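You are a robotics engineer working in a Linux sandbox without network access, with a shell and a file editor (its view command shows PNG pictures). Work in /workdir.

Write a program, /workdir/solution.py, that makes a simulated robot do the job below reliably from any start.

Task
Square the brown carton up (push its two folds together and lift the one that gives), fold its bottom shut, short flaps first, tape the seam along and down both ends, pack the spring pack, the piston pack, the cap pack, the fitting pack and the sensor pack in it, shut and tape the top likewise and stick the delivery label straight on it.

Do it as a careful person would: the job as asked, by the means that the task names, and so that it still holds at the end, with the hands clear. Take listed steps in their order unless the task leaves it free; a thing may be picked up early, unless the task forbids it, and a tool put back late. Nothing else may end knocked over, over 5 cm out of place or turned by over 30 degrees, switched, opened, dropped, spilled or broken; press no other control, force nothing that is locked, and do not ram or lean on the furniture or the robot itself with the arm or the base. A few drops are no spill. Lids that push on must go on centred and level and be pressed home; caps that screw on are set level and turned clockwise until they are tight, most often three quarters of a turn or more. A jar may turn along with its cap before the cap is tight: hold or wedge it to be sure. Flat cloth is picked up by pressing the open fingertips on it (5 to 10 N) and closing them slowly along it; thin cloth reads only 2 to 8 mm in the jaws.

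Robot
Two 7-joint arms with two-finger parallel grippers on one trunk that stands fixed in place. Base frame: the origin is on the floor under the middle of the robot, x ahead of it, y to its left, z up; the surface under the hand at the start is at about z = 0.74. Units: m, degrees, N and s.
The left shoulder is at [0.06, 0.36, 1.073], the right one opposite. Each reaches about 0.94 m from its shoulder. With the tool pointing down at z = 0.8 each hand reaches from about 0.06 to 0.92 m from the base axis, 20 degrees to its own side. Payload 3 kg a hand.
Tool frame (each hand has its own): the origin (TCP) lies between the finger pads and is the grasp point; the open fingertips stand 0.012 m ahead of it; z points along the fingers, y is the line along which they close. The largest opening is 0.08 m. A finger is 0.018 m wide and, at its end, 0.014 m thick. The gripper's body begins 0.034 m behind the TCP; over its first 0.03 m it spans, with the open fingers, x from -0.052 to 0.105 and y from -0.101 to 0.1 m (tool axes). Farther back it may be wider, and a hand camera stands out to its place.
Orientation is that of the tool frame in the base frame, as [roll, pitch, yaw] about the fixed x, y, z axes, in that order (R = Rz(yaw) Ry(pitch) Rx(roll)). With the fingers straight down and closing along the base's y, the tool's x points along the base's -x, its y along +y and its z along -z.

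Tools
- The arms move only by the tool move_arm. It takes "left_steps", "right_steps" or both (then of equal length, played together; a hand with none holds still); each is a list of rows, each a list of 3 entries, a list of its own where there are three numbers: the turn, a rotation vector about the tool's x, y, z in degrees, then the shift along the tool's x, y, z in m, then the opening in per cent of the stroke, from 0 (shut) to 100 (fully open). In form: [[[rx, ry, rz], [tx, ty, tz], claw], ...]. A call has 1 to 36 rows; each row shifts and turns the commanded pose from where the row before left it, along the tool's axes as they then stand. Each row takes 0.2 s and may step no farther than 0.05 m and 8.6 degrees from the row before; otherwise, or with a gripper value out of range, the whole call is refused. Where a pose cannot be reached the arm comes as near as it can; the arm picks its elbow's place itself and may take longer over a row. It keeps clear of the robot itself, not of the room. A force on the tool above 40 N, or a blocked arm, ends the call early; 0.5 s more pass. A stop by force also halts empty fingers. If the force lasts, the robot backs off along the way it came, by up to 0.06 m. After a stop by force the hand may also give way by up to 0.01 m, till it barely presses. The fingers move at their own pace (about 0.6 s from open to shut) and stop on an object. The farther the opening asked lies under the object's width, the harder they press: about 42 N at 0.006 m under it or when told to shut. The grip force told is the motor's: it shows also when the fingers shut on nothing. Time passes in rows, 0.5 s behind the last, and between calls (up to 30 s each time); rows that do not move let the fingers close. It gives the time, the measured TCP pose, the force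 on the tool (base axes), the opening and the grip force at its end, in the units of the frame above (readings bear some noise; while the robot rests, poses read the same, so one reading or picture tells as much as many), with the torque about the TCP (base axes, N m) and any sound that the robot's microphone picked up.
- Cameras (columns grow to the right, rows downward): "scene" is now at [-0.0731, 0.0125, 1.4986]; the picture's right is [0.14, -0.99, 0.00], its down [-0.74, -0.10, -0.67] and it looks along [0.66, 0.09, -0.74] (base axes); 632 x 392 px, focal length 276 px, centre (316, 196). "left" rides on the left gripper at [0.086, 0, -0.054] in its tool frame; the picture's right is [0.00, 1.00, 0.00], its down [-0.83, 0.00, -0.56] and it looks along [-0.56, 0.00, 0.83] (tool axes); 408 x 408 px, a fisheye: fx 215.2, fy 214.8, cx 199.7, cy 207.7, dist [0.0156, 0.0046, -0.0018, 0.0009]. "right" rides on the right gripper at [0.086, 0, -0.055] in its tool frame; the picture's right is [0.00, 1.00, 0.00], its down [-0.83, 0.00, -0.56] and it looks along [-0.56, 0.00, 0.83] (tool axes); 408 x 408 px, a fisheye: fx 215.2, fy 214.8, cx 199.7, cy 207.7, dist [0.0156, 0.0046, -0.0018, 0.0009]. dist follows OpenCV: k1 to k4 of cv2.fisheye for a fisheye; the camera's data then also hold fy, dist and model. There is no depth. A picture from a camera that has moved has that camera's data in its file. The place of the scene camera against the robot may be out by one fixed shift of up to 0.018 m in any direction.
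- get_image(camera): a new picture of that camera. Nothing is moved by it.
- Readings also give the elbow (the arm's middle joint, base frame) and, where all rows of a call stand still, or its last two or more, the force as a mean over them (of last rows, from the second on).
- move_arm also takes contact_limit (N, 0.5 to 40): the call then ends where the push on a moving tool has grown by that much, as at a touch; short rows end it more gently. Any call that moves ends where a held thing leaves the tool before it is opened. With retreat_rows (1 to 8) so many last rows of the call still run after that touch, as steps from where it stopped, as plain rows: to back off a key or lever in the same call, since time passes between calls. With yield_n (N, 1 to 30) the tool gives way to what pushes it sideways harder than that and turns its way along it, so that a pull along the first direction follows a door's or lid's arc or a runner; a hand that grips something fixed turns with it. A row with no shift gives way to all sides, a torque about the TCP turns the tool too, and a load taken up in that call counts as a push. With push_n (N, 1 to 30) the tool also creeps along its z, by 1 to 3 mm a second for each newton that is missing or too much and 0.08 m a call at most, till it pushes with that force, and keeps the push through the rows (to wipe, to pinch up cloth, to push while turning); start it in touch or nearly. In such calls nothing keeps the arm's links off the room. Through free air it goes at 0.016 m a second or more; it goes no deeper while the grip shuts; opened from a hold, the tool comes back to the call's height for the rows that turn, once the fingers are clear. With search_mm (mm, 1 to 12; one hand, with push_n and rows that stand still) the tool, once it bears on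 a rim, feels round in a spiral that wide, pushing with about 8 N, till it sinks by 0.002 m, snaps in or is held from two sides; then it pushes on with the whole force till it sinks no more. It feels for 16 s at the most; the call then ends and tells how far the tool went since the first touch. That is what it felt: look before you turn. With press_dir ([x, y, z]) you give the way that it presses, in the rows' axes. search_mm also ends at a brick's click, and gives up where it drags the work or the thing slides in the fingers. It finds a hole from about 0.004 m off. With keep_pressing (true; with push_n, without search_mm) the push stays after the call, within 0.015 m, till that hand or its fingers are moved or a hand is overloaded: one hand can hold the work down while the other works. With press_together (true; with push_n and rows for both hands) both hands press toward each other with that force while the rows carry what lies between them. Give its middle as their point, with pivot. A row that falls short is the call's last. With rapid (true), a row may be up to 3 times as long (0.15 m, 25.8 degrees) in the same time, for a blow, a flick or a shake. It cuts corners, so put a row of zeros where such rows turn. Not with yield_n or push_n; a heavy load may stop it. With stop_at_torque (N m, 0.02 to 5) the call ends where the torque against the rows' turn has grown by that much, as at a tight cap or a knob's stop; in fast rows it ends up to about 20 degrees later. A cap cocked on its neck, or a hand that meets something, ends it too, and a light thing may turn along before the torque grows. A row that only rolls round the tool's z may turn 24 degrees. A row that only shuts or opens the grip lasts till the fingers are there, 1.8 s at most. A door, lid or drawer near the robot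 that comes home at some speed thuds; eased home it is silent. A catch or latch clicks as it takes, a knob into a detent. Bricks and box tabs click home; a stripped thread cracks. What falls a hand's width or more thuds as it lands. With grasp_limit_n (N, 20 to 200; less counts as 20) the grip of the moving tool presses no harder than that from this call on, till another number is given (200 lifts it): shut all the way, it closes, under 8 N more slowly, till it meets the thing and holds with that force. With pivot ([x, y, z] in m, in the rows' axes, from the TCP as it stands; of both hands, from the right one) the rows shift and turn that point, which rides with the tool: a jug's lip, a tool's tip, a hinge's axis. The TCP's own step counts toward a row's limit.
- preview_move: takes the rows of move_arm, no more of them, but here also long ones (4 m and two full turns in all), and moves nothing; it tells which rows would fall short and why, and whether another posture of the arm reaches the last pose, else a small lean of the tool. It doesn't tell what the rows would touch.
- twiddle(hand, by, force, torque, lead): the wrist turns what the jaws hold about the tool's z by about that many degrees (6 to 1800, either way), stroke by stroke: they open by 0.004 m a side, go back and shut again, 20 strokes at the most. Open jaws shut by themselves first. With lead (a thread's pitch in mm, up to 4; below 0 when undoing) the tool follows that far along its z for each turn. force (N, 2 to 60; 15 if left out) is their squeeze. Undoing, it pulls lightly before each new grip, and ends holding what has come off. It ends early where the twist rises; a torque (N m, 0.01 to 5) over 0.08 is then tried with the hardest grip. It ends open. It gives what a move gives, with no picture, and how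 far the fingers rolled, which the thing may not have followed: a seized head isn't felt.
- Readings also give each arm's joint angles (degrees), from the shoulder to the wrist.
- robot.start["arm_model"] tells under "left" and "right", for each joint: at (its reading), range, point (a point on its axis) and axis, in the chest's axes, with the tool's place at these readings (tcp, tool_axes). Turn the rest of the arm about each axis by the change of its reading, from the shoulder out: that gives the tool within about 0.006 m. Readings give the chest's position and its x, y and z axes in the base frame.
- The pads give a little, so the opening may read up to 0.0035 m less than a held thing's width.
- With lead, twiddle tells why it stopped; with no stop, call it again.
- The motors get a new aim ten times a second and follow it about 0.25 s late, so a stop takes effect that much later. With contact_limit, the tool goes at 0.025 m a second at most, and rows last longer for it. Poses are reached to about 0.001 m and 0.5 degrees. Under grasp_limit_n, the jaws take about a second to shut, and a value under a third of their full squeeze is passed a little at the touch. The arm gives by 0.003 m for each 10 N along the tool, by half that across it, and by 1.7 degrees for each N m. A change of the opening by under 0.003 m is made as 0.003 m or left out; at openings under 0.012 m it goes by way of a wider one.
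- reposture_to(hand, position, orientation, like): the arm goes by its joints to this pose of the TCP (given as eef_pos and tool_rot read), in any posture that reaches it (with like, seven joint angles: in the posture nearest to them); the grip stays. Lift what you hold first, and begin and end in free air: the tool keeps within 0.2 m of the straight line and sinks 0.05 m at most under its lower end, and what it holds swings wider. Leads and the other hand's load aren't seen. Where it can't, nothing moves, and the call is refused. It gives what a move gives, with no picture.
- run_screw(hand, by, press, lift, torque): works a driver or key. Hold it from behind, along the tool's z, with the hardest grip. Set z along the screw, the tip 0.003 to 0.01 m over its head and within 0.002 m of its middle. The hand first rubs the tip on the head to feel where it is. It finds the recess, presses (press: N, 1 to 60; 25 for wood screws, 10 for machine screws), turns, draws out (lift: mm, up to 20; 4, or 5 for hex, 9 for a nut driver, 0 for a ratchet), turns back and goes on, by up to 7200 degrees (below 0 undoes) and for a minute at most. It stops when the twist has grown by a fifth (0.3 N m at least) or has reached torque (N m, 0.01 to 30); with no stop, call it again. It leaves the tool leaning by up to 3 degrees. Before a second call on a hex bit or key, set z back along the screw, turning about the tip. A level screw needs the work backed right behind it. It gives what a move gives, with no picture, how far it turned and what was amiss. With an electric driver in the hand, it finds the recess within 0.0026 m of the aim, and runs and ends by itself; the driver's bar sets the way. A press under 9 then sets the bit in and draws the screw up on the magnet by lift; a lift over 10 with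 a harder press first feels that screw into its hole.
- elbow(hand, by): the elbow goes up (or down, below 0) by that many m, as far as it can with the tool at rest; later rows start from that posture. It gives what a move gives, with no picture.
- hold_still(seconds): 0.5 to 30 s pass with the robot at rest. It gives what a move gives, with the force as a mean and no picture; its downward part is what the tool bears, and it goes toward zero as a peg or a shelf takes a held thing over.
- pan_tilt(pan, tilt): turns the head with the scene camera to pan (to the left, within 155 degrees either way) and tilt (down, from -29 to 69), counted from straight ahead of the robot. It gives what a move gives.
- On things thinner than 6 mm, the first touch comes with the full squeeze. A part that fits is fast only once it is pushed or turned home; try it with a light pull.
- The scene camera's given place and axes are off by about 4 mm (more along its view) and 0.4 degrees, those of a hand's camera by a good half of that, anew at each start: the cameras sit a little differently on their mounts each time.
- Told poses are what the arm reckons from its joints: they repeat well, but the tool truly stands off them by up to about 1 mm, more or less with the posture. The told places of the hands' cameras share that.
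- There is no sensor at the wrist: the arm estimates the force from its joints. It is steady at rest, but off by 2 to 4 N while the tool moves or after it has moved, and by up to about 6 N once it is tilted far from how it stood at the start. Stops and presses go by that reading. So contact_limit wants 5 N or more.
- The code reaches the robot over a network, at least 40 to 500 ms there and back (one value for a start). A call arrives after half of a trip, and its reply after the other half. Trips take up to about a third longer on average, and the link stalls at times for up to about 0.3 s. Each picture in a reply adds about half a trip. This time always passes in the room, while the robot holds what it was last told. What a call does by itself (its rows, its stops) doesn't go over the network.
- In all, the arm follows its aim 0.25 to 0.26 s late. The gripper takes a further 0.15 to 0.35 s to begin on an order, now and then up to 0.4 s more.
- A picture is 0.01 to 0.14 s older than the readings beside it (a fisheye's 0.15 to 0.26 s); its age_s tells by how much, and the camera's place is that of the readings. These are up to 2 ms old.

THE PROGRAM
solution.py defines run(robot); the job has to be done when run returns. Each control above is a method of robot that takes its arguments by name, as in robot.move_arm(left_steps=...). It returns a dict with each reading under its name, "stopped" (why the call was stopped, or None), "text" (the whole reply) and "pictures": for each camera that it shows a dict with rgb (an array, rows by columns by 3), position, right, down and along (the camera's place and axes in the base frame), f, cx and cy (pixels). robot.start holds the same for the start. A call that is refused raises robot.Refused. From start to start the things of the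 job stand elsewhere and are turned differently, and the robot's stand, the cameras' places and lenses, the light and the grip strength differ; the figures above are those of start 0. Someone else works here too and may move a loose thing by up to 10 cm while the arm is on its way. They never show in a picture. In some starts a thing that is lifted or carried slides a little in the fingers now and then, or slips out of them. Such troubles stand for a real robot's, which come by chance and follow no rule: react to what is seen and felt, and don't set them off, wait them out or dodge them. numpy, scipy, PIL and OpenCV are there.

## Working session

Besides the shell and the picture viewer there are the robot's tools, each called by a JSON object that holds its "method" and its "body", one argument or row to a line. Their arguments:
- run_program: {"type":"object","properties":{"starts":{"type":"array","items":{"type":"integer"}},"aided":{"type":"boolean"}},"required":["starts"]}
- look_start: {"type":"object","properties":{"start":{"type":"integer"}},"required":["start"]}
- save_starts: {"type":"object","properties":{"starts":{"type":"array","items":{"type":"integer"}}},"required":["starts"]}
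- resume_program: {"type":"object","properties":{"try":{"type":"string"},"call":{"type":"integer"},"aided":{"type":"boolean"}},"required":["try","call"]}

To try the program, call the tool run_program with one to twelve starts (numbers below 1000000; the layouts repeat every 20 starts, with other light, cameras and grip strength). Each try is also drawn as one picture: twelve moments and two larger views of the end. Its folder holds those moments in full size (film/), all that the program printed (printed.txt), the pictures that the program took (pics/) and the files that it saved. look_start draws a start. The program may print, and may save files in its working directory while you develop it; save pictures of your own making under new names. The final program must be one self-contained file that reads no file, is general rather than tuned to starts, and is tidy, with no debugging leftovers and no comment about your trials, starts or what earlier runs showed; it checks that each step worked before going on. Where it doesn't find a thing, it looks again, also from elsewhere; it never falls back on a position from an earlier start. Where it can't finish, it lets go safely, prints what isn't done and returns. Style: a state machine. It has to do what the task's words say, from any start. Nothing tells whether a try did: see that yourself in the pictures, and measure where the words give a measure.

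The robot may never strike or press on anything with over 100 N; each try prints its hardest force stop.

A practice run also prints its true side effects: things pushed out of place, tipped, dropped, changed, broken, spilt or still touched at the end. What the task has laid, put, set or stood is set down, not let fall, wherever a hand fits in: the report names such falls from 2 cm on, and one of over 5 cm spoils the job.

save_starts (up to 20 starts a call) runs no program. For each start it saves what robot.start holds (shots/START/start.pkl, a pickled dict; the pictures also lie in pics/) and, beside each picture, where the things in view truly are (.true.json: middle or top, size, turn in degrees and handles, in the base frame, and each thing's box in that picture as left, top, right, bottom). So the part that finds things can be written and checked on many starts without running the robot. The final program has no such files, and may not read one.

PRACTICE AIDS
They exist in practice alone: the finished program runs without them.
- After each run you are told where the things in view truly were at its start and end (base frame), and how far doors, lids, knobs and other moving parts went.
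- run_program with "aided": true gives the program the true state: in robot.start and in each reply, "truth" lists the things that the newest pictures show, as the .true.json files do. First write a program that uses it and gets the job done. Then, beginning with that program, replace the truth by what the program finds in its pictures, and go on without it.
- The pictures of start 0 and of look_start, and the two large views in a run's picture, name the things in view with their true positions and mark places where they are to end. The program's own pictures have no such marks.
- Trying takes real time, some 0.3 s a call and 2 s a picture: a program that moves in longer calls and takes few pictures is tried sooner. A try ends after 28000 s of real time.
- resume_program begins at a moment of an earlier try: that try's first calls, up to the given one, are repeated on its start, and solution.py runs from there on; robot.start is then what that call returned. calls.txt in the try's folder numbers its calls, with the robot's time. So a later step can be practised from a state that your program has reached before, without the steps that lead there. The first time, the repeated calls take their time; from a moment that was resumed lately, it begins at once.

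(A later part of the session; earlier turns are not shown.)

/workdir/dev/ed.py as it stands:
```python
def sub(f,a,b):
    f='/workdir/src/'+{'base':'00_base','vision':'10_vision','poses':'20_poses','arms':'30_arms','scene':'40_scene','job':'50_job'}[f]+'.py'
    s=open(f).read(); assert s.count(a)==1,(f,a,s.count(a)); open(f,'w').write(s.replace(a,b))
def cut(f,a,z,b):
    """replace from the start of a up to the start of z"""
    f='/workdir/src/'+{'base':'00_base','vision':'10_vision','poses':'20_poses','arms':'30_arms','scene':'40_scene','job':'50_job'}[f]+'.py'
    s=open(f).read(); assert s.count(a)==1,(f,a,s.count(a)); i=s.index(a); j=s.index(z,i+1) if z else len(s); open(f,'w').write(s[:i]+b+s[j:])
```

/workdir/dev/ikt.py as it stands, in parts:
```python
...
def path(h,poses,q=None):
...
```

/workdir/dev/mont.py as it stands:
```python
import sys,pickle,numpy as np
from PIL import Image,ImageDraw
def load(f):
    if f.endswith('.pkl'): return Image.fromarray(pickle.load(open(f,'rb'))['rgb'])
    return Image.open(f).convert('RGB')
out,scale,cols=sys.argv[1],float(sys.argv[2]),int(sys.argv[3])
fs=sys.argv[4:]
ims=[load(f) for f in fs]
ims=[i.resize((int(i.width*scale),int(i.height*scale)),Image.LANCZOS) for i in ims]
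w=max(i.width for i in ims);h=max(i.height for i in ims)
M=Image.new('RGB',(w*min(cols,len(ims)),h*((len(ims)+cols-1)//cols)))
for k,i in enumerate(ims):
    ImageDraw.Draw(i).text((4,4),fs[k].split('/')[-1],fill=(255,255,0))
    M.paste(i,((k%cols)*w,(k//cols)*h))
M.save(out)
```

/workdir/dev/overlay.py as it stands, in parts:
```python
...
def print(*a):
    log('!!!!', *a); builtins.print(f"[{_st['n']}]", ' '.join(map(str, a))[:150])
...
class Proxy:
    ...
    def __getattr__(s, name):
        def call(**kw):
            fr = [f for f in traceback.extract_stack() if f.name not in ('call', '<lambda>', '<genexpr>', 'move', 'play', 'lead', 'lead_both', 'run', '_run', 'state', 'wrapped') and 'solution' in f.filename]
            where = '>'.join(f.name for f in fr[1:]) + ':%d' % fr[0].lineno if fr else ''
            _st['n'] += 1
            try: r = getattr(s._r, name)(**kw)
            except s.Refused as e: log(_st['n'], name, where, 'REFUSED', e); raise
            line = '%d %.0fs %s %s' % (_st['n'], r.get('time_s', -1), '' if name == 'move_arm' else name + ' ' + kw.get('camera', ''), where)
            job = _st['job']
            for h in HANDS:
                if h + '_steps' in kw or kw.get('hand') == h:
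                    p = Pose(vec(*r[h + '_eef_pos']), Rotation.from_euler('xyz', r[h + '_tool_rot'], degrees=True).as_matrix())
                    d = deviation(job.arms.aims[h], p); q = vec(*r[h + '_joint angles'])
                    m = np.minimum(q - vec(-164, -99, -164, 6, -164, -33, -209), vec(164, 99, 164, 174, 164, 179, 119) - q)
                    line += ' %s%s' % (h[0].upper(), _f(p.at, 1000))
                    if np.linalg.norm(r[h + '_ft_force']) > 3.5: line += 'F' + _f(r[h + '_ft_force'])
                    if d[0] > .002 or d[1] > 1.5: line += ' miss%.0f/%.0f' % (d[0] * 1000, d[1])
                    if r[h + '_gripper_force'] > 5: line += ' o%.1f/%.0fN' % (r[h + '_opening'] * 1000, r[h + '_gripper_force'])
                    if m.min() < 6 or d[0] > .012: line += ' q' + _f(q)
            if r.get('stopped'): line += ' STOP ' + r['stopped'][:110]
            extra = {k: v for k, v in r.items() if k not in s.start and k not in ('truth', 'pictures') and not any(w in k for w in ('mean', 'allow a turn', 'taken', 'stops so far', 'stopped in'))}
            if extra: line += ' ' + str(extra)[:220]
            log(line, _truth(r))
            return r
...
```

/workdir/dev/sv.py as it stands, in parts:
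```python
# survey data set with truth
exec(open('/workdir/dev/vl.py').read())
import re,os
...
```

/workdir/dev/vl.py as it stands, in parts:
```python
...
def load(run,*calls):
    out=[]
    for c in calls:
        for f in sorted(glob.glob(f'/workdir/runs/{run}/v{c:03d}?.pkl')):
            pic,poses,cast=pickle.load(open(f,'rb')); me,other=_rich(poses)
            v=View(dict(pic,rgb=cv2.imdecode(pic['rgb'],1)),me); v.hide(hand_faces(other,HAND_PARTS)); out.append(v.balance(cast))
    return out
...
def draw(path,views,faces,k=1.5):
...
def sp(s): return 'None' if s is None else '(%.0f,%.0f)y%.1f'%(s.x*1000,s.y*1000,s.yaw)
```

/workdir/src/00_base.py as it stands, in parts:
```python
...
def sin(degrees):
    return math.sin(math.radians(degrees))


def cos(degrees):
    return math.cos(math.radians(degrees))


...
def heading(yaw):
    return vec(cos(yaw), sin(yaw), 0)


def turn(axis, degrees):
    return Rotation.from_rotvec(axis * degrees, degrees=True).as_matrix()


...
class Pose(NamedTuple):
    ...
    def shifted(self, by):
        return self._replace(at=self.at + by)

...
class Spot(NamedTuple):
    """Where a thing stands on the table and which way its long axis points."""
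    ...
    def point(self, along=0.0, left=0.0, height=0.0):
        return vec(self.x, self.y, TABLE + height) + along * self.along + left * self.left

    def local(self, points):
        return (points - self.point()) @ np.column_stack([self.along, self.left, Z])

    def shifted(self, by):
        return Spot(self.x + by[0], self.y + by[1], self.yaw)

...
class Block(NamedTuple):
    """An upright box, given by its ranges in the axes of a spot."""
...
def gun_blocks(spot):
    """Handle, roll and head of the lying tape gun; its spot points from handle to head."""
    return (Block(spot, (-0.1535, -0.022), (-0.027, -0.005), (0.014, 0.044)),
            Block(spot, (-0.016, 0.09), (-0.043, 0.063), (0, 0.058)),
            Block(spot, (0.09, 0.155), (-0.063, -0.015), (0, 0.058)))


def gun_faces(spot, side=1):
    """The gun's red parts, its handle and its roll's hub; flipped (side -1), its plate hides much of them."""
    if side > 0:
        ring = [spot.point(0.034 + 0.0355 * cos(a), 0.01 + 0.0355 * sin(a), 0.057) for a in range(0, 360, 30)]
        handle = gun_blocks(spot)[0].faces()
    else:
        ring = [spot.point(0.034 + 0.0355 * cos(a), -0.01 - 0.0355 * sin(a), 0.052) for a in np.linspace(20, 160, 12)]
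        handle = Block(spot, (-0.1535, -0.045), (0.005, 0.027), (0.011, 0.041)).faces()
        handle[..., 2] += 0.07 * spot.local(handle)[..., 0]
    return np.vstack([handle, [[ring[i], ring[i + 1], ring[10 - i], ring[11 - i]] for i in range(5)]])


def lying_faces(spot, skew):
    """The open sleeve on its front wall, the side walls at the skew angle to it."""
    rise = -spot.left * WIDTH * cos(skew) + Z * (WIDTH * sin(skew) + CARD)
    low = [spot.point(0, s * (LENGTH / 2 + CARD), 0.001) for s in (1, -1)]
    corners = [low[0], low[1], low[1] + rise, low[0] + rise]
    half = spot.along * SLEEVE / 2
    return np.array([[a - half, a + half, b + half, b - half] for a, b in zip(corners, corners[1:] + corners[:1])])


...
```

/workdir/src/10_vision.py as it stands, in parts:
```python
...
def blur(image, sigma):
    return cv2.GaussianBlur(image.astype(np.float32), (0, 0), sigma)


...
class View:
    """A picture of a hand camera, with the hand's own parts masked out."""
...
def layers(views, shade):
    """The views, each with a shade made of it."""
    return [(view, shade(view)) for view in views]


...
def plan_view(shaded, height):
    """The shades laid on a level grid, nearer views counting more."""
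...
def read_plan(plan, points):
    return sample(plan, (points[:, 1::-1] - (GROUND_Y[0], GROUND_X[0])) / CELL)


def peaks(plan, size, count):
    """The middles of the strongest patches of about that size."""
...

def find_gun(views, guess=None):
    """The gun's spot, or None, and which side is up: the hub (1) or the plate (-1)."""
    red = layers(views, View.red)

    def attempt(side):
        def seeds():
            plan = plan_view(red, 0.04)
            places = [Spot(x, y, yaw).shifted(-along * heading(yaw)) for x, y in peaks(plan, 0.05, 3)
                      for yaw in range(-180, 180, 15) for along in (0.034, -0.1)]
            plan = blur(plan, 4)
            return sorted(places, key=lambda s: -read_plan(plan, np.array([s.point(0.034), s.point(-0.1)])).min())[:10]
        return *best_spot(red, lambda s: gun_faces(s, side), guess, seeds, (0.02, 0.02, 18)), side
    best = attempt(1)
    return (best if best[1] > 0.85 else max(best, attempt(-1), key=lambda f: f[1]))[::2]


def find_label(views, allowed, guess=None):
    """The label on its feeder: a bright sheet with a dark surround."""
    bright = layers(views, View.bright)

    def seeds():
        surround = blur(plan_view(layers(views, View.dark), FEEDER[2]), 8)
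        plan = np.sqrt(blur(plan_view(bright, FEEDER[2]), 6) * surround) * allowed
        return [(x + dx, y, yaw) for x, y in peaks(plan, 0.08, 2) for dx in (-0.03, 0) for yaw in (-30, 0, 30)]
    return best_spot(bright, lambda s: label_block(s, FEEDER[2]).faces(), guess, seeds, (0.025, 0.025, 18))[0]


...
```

```bash
cd /workdir; ls runs/075_start68/f2[45]*; python3 dev/mont.py /tmp/m.jpg 1 2 runs/075_start68/f24*_trouble.jpg runs/075_start68/f252_gun.jpg; grep -h "left the tool" runs/07*/log.txt runs/06*/log.txt | grep -v '^!' | cut -c1-250 | sed 's/; the commanded pose is now the measured one//; s/stopped in //'
```

```text
runs/075_start68/f241_trouble.jpg
runs/075_start68/f248_gun.jpg
runs/075_start68/f251_gun.jpg
runs/075_start68/f254_gun.jpg
runs/075_start68/f257_gun.jpg
188 416s  return_gun>skim:1977 R(708,-534,812) miss26/12 o0.0/15N q(-68,62,56,102,-56,39,13) STOP row 17 (right hand): the held thing left the tool red_tape_gun=(749,-473,769)y-11
329 696s  go>travel:2055 L(778,300,974)F(-3,2,1) miss390/124 o0.0/17N q(-13,28,19,103,-13,29,-169) STOP row 5 (left hand): the held thing left the tool {'heard': 'thud'} sensor=(760,314,758)y167
424 901s  skim:1963 R(706,-438,950) miss49/32 o0.0/22N q(-62,62,63,84,-3,77,39) STOP row 13 (right hand): the held thing left the tool C_back_T=86 C_front_T=85 red_tape_gun=(735,-407,769)y-34
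364 766s  go>travel:2095 L(838,30,970)F(-1,4,1) miss295/118 q(16,55,16,57,-26,51,-145) STOP row 5 (left hand): the held thing left the tool sensor=(810,16,758)y-5
270 619s  pick:2092 L(603,351,787) STOP row 2 (left hand): the held thing left the tool 
240 444s  skim:2000 R(665,-499,902) miss130/60 o0.0/25N q(-60,41,46,102,3,59,6) STOP row 10 (right hand): the held thing left the tool C_front_B=86 C_back_B=86 red_tape_gun=(657,-538,786)y-27t90
135 283s  :2111 R(635,-479,1061) miss136/65 o0.0/16N q(-81,30,72,106,0,69,12) STOP row 8 (right hand): the held thing left the tool red_tape_gun=(633,-441,769)y-12t1
187 427s  take_gun:1833 R(608,-649,960)F(-1,3,-1) miss40/0 o0.0/25N q(-79,22,51,122,-14,30,-26) STOP row 5 (right hand): the held thing left the tool red_tape_gun=(632,-646,769)y1
206 463s  :1834 R(665,-418,1129)F(4,-3,1) miss43/14 o0.0/28N q(-63,47,64,79,18,98,54) STOP row 16 (right hand): the held thing left the tool {'heard': 'thud'} red_tape_gun=(798,-362,772)y-111t179Traceback (most recent call last):
  File "/workdir/dev/mont.py", line 8, in <module>
    ims=[load(f) for f in fs]
         ~~~~^^^
  File "/workdir/dev/mont.py", line 5, in load
    return Image.open(f).convert('RGB')
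           ~~~~~~~~~~^^^
    fp = builtins.open(filename, "rb")
FileNotFoundError: [Errno 2] No such file or directory: 'runs/075_start68/f252_gun.jpg'
```

View /tmp/m.jpg

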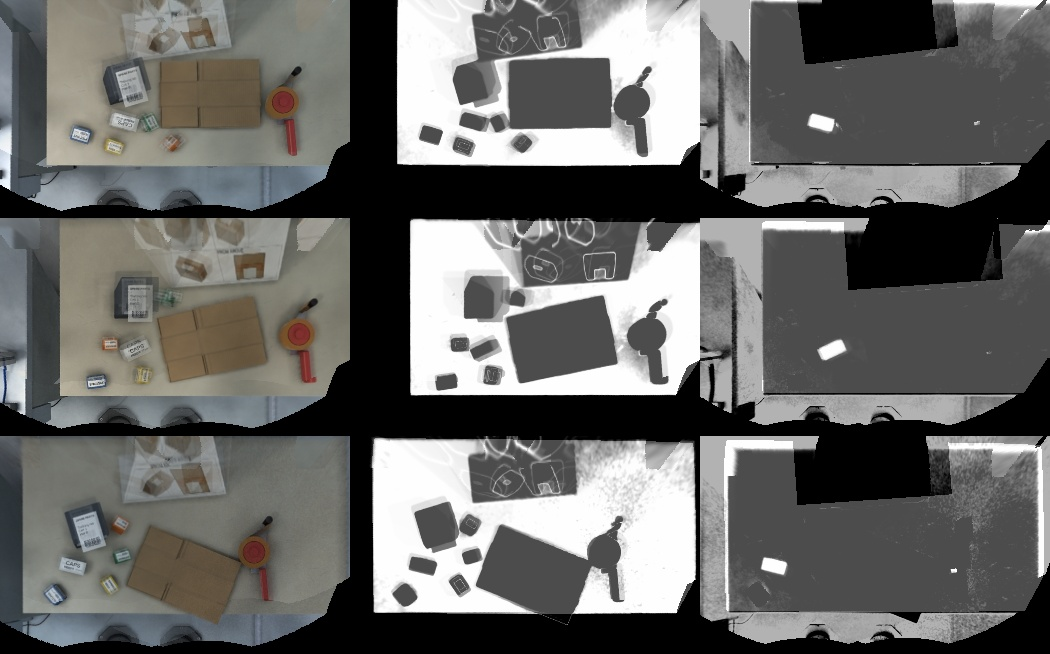

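```bash
cd /workdir; python3 dev/mont.py /tmp/m.jpg 0.8 2 runs/075_start68/f241_trouble.jpg runs/075_start68/f254_gun.jpg runs/075_start68/f251_gun.jpg runs/075_start68/f260_gun.jpg
```

```text
(no output)
```

View /tmp/m.jpg

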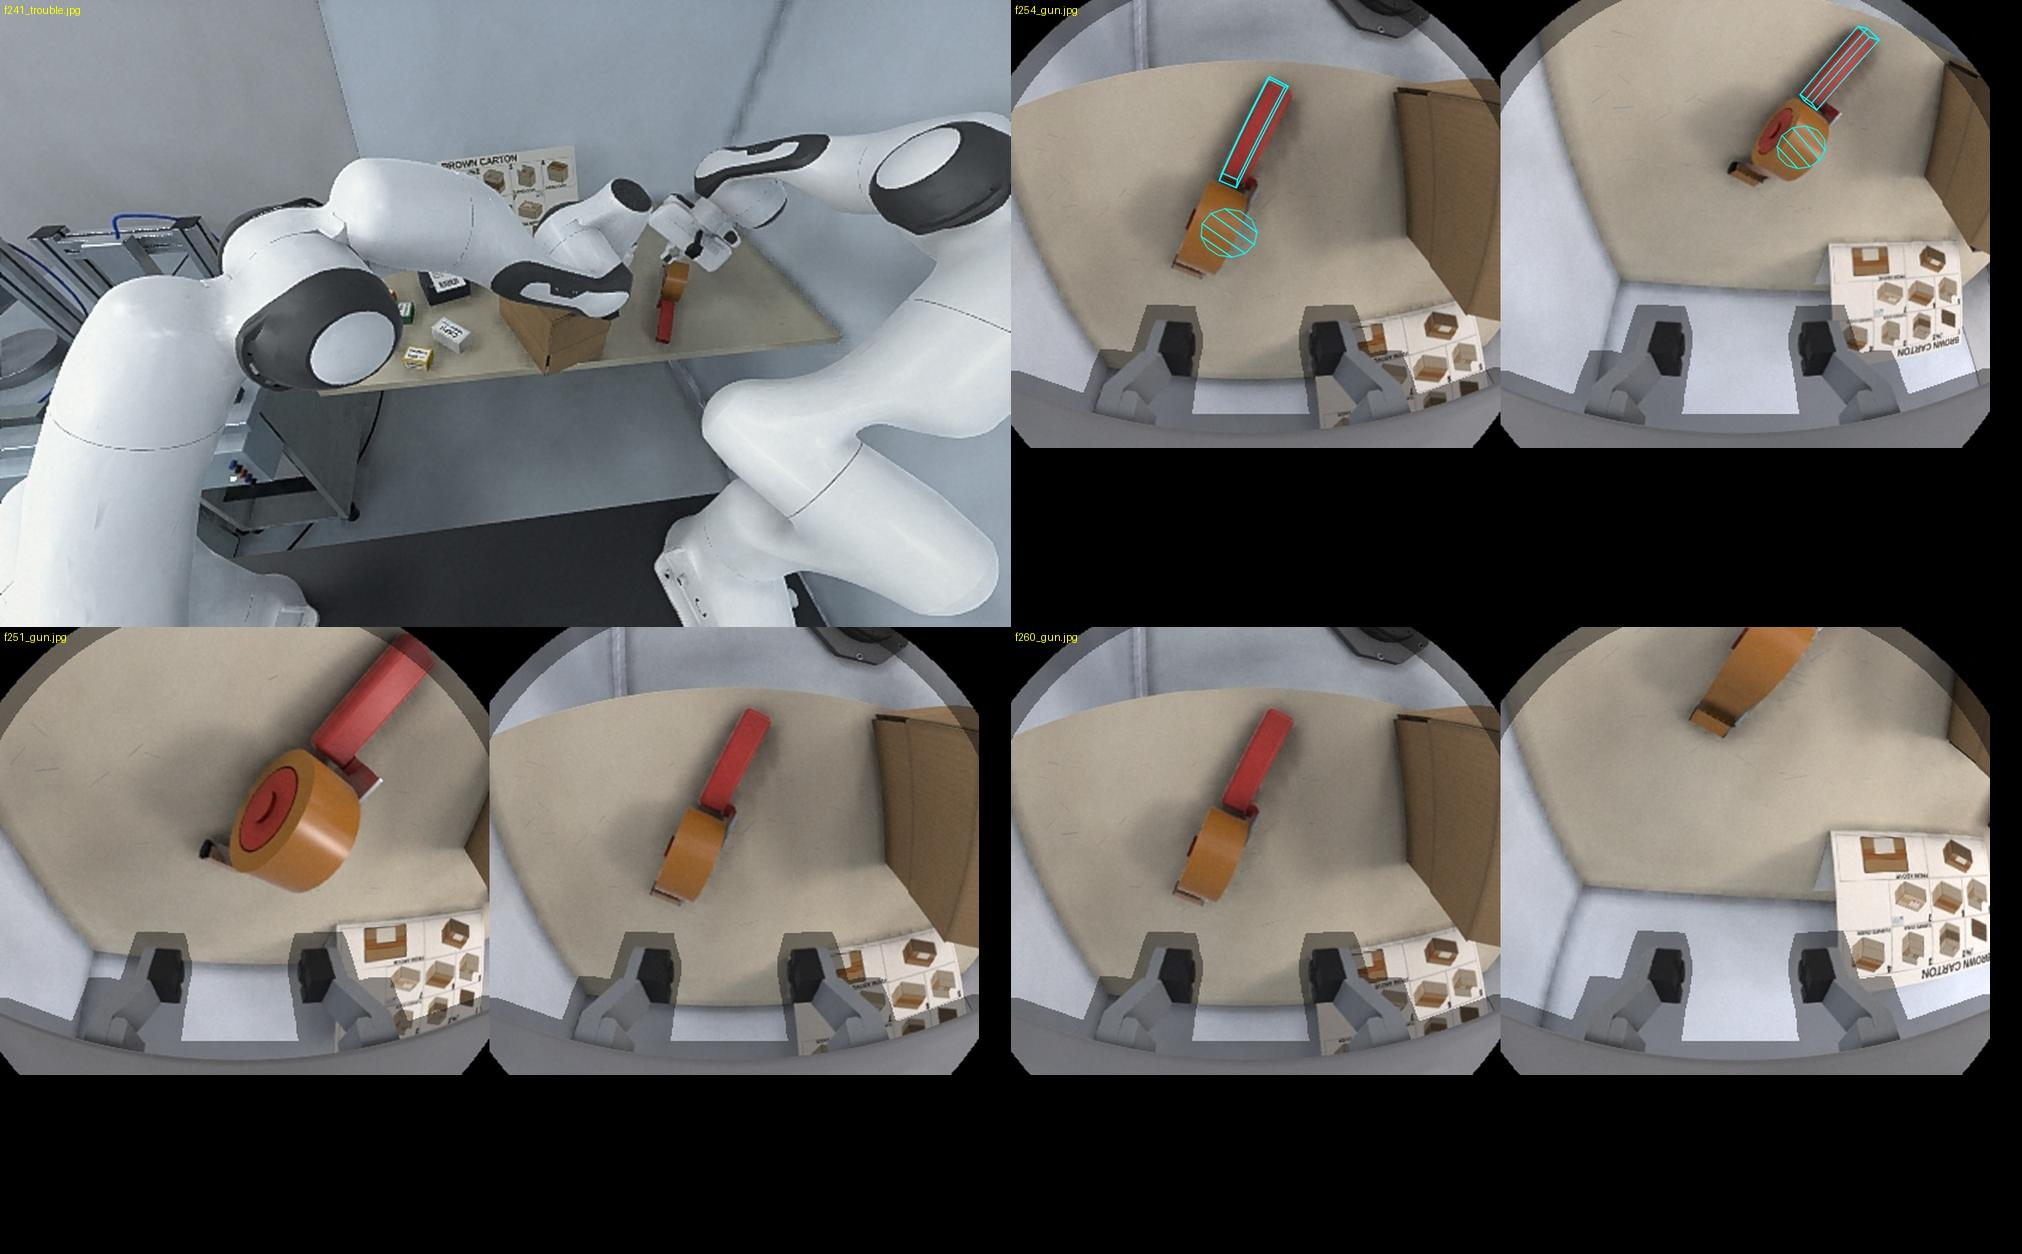

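```bash
cd /workdir; cat > /tmp/e6.py <<'EOF'
import sys; sys.path.insert(0,'dev')
from ed import *
cut('base','def gun_faces(spot, side=1):','def lying_faces','''def disc_faces(ring):
    """Fills a ring of twelve points."""
    return [[ring[i], ring[i + 1], ring[10 - i], ring[11 - i]] for i in range(5)]


def gun_faces(spot, side=1):
    """The gun's red parts, its handle and its roll's hub; flipped (side -1), its plate hides much of them."""
    if side > 0:
        ring = [spot.point(0.034 + 0.0355 * cos(a), 0.01 + 0.0355 * sin(a), 0.057) for a in range(0, 360, 30)]
        handle = gun_blocks(spot)[0].faces()
    else:
        ring = [spot.point(0.034 + 0.0355 * cos(a), -0.01 - 0.0355 * sin(a), 0.052) for a in np.linspace(20, 160, 12)]
        handle = Block(spot, (-0.1535, -0.045), (0.005, 0.027), (0.011, 0.041)).faces()
        handle[..., 2] += 0.07 * spot.local(handle)[..., 0]
    return np.vstack([handle, disc_faces(ring)])


def edgewise_gun_faces(spot, side):
    """Handle and roll of the gun when it stands on its edge, its plate to the left (1) or right (-1)."""
    lying = Spot(0, 0, 0)
    low, high = ([lying.point(0.036 + 0.053 * cos(a), 0.01 + 0.053 * sin(a), height) for a in range(0, 360, 30)]
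                 for height in (0.005, 0.053))
    rim = [[low[i - 1], low[i], high[i], high[i - 1]] for i in range(12)]
    faces = np.vstack([gun_blocks(lying)[0].faces(), rim, disc_faces(low), disc_faces(high)]) - lying.point(0, 0, 0.029)
    pitch, height = (6.7, 0.045) if side > 0 else (20.6, 0.049)
    return faces @ (turn(Z, spot.yaw) @ turn(Y, -pitch) @ turn(X, 90 * side)).T + spot.point(0, 0, height)


''')
cut('vision','def find_gun(views, guess=None):','def find_label(views','''def find_gun(views, guess=None):
    """The gun's spot (or None), the side on which it lies, and whether it stands on its edge instead."""
    def attempt(side, edgewise):
        shaded = layers(views, View.tape if edgewise else View.red)
        faces = edgewise_gun_faces if edgewise else gun_faces

        def seeds():
            plan = plan_view(layers(views, View.red), 0.04)
            places = [Spot(x, y, yaw).shifted(-along * heading(yaw)) for x, y in peaks(plan, 0.05, 3)
                      for yaw in range(-180, 180, 15) for along in (0.034, -0.1)]
            plan = blur(plan_view(shaded, 0.04), 4)
            return sorted(places, key=lambda s: -read_plan(plan, np.array([s.point(0.034), s.point(-0.1)])).min())[:10]
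        spot, quality = best_spot(shaded, lambda s: faces(s, side), guess, seeds, (0.02, 0.02, 18))
        return quality, (spot, side, edgewise)
    fits = [attempt(1, False)]
    if fits[0][0] < 0.85:
        fits += [attempt(-1, False), attempt(1, True), attempt(-1, True)]
    return max(fits, key=lambda f: f[0])[1]


''')
EOF
python3 /tmp/e6.py
cat > /tmp/t11.py <<'EOF'
exec(open('dev/vl.py').read())
ob=best_spot
def best_spot(*a):
    r=ob(*a); print('   ',sp(r[0]),'%.2f'%r[1],end=''); return r
for run,cs,g in [('075_start68',[248],Spot(.693,-.578,5)),('075_start68',[248,251],Spot(.66,-.53,-25)),('075_start68',[248,251,254,257],Spot(.693,-.578,5))]:
    v=load(run,*cs); t=time.time(); r=find_gun(v,g); print('\n',cs,sp(r[0]),r[1:],'%.0fs'%(time.time()-t))
draw('/tmp/m.jpg',v[:3],[edgewise_gun_faces(*r[:2])])
import os
for f in sorted(glob.glob('runs/071*/f*_gun.jpg'))+sorted(glob.glob('runs/072_start43/f*_gun.jpg')):
    run=f.split('/')[1]; c=int(os.path.basename(f)[1:4]); v=load(run,c); r=find_gun(v,Spot(.65,-.6,5)); print('\n',run,c,sp(r[0]),r[1:])
EOF
python3 /tmp/t11.py; ./lg 075_start59 225 283 | cut -c1-200
```

```text
    (664,-525)y-24.3 0.69    None 0.00    None 0.00    None 0.00
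 [248] (664,-525)y-24.3 (1, False) 5s
    None 0.00    None 0.00    (656,-538)y-27.5 0.93    (656,-537)y-26.4 0.70
 [248, 251] (656,-538)y-27.5 (1, True) 8s
    None 0.00    None 0.00    (656,-538)y-27.4 0.93    (656,-538)y-26.4 0.76
 [248, 251, 254, 257] (656,-538)y-27.4 (1, True) 20s
    None 0.00    (803,-371)y-98.1 0.72    None 0.00    None 0.00
 071_start31 214 (803,-371)y-98.1 (-1, False)
    None 0.00    (799,-364)y-100.3 0.99    None 0.00    None 0.00
 071_start31 217 (799,-364)y-100.3 (-1, False)
    None 0.00    (679,-578)y-98.9 0.86    None 0.00    None 0.00
 071_start31 225 (679,-578)y-98.9 (-1, False)
    None 0.00    (677,-578)y-99.6 0.99    None 0.00    None 0.00
 071_start31 228 (677,-578)y-99.6 (-1, False)
    (631,-648)y0.4 0.99
 071_start31 242 (631,-648)y0.4 (1, False)
    (741,-534)y4.8 0.99
 072_start43 160 (741,-534)y4.8 (1, False)
    (747,-481)y-11.6 0.89
 072_start43 196 (747,-481)y-11.6 (1, False)
    (747,-479)y-11.1 0.99
 072_start43 199 (747,-479)y-11.1 (1, False)
    (738,-537)y6.0 0.99
 072_start43 210 (738,-537)y6.0 (1, False)
    (738,-537)y6.0 0.99
 072_start43 416 (738,-537)y6.0 (1, False)
    (732,-416)y-36.0 0.96
 072_start43 432 (732,-416)y-36.0 (1, False)
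    (732,-413)y-34.5 0.98
 072_start43 435 (732,-413)y-34.5 (1, False)
    (567,-586)y-173.9 0.99
 072_start43 447 (567,-586)y-173.9 (1, False)
    (568,-588)y-173.4 0.97
 072_start43 450 (568,-588)y-173.4 (1, False)
    (740,-537)y6.1 0.99
 072_start43 463 (740,-537)y6.1 (1, False)
    (740,-537)y6.2 0.98
 072_start43 471 (740,-537)y6.2 (1, False)
# /workdir/runs/075_start59
225 507s :1800 L(610,-98,904) R(545,-260,903)
226 509s grip>jaws:1802 L(610,-98,904) o3.4/28N R(545,-260,903) o3.1/28N
227 511s :1804 L(611,-100,904)F(-5,-0,2) miss3/1 o3.1/28N R(547,-262,904)F(3,-2,-1) o3.1/28N C=(584,-262,792)y179t90
228 515s bend:1807 L(615,-38,923)F(2,4,-3) miss2/0 o3.4/28N R(546,-322,921)F(-2,-8,-1) miss2/1 o3.4/28N C=(585,-262,869)y179t90 C_back_T=-88 C_front_T=-87
229 518s bend:1810 L(613,-59,889)F(-0,2,3) miss2/1 o3.1/28N R(546,-302,888)F(-2,-8,5) o3.1/28N C=(584,-263,792)y179t90 C_back_T=-42 C_front_T=-42
230 520s jaws:1812 L(613,-58,889) miss2/1 R(546,-302,888)F(-1,-4,2)
231 521s :1814 L(614,-20,932) R(546,-342,930)F(-2,-2,-2)
==== inspect (call 231, real 1067 s)
232 525s go_both>travel:1820 L(493,-76,1140) R(494,-283,1140)
233 527s reposture_to ease>reposture:1820 L(493,-76,1140)
 SEE carton (579,-181)y-1.2 (92.7,-44.2,-42.0,0.8,3.5) q0.97
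==== pack (call 236, real 1079 s)
237 532s go_both>travel:2092 L(503,71,899) R(499,-500,1100)
 SEE spring pack (500,70)y1.4 0.032
240 535s pick:2092 L(500,70,799)
241 536s pick:2092 L(500,70,768)
242 538s grip>jaws:2092 L(500,70,768) o43.9/28N
243 539s pick:2092 L(500,70,788) o43.9/28N spring=(501,70,776)y-179
244 544s go>travel:2095 L(548,-192,876) o43.9/27N spring=(544,-192,865)y-91t19
245 545s :2096 L(547,-192,842) o43.9/28N spring=(543,-192,831)y-91t20
246 548s :2097 L(537,-192,786) o43.9/28N spring=(531,-192,775)y-91t28
247 550s jaws:2099 L(537,-192,786) spring=(528,-191,763)y-90
248 552s :2101 L(547,-192,940) q(49,42,-9,78,39,65,116)
249 554s go_both>travel:2103 L(579,-151,991) R(499,-500,1100)
 SEE spring pack (526,-196)y89.9 0.032
==== pack (call 251, real 1128 s)
252 559s go_both>travel:2092 L(513,186,896) R(499,-500,1100)
 SEE piston pack (513,187)y43.9 0.03
255 561s pick:2092 L(512,186,796)
256 563s pick:2092 L(512,186,767)
257 564s grip>jaws:2092 L(512,186,766) o49.7/28N
258 565s pick:2092 L(512,187,787) o49.7/28N piston=(513,188,775)y-136
259 570s go>travel:2095 L(589,-194,873) o49.7/28N piston=(590,-192,862)y-91
260 571s :2096 L(589,-194,823) miss2/0 o49.7/28N piston=(589,-192,811)y-91
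261 573s :2097 L(592,-193,790) miss43/18 o49.7/28N q(50,56,-7,79,39,35,105) STOP row 2 (left hand): touchi C=(579,-262,792)y178t90 spring=(525,-189,763)y-91 piston=(593,-192,779)y-91
262 575s jaws:2099 L(593,-194,791) piston=(592,-192,760)y-91t4
263 577s :2101 L(590,-193,941)
264 579s go_both>travel:2103 L(579,-151,991) R(500,-500,1100)
 SEE spring pack (523,-195)y87.8 0.032
 SEE piston pack (589,-194)y88.0 0.03
==== pack (call 266, real 1174 s)
267 584s go_both>travel:2092 L(622,250,910) R(500,-500,1100)
 SEE cap pack (619,248)y64.3 0.042
270 586s pick:2092 L(620,248,808)
271 588s pick:2092 L(619,249,779)
272 590s grip>jaws:2092 L(619,249,779) o44.6/28N
273 591s pick:2092 L(619,249,799) o44.6/28N cap=(620,249,781)y-116
274 595s go>travel:2095 L(587,-193,885) o44.6/28N cap=(587,-192,867)y-92
275 596s :2096 L(587,-193,865) o44.6/27N cap=(588,-193,847)y-92
276 598s :2097 L(587,-193,819) o44.6/28N cap=(588,-192,801)y-92
277 600s jaws:2099 L(587,-193,819) cap=(586,-192,796)y-92t4
278 602s :2101 L(587,-193,940)
279 604s go_both>travel:2103 L(579,-150,990) R(500,-500,1100)
 SEE spring pack (523,-194)y90.5 0.032
 SEE piston pack None None
 SEE cap pack (583,-194)y88.2 0.042
==== pack (call 281, real 1219 s)
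!!!! Trouble in state pack: there is no room in the box for the fitting pack
283 606s release:1545 L(579,-139,1018) R(500,-500,1100)
```

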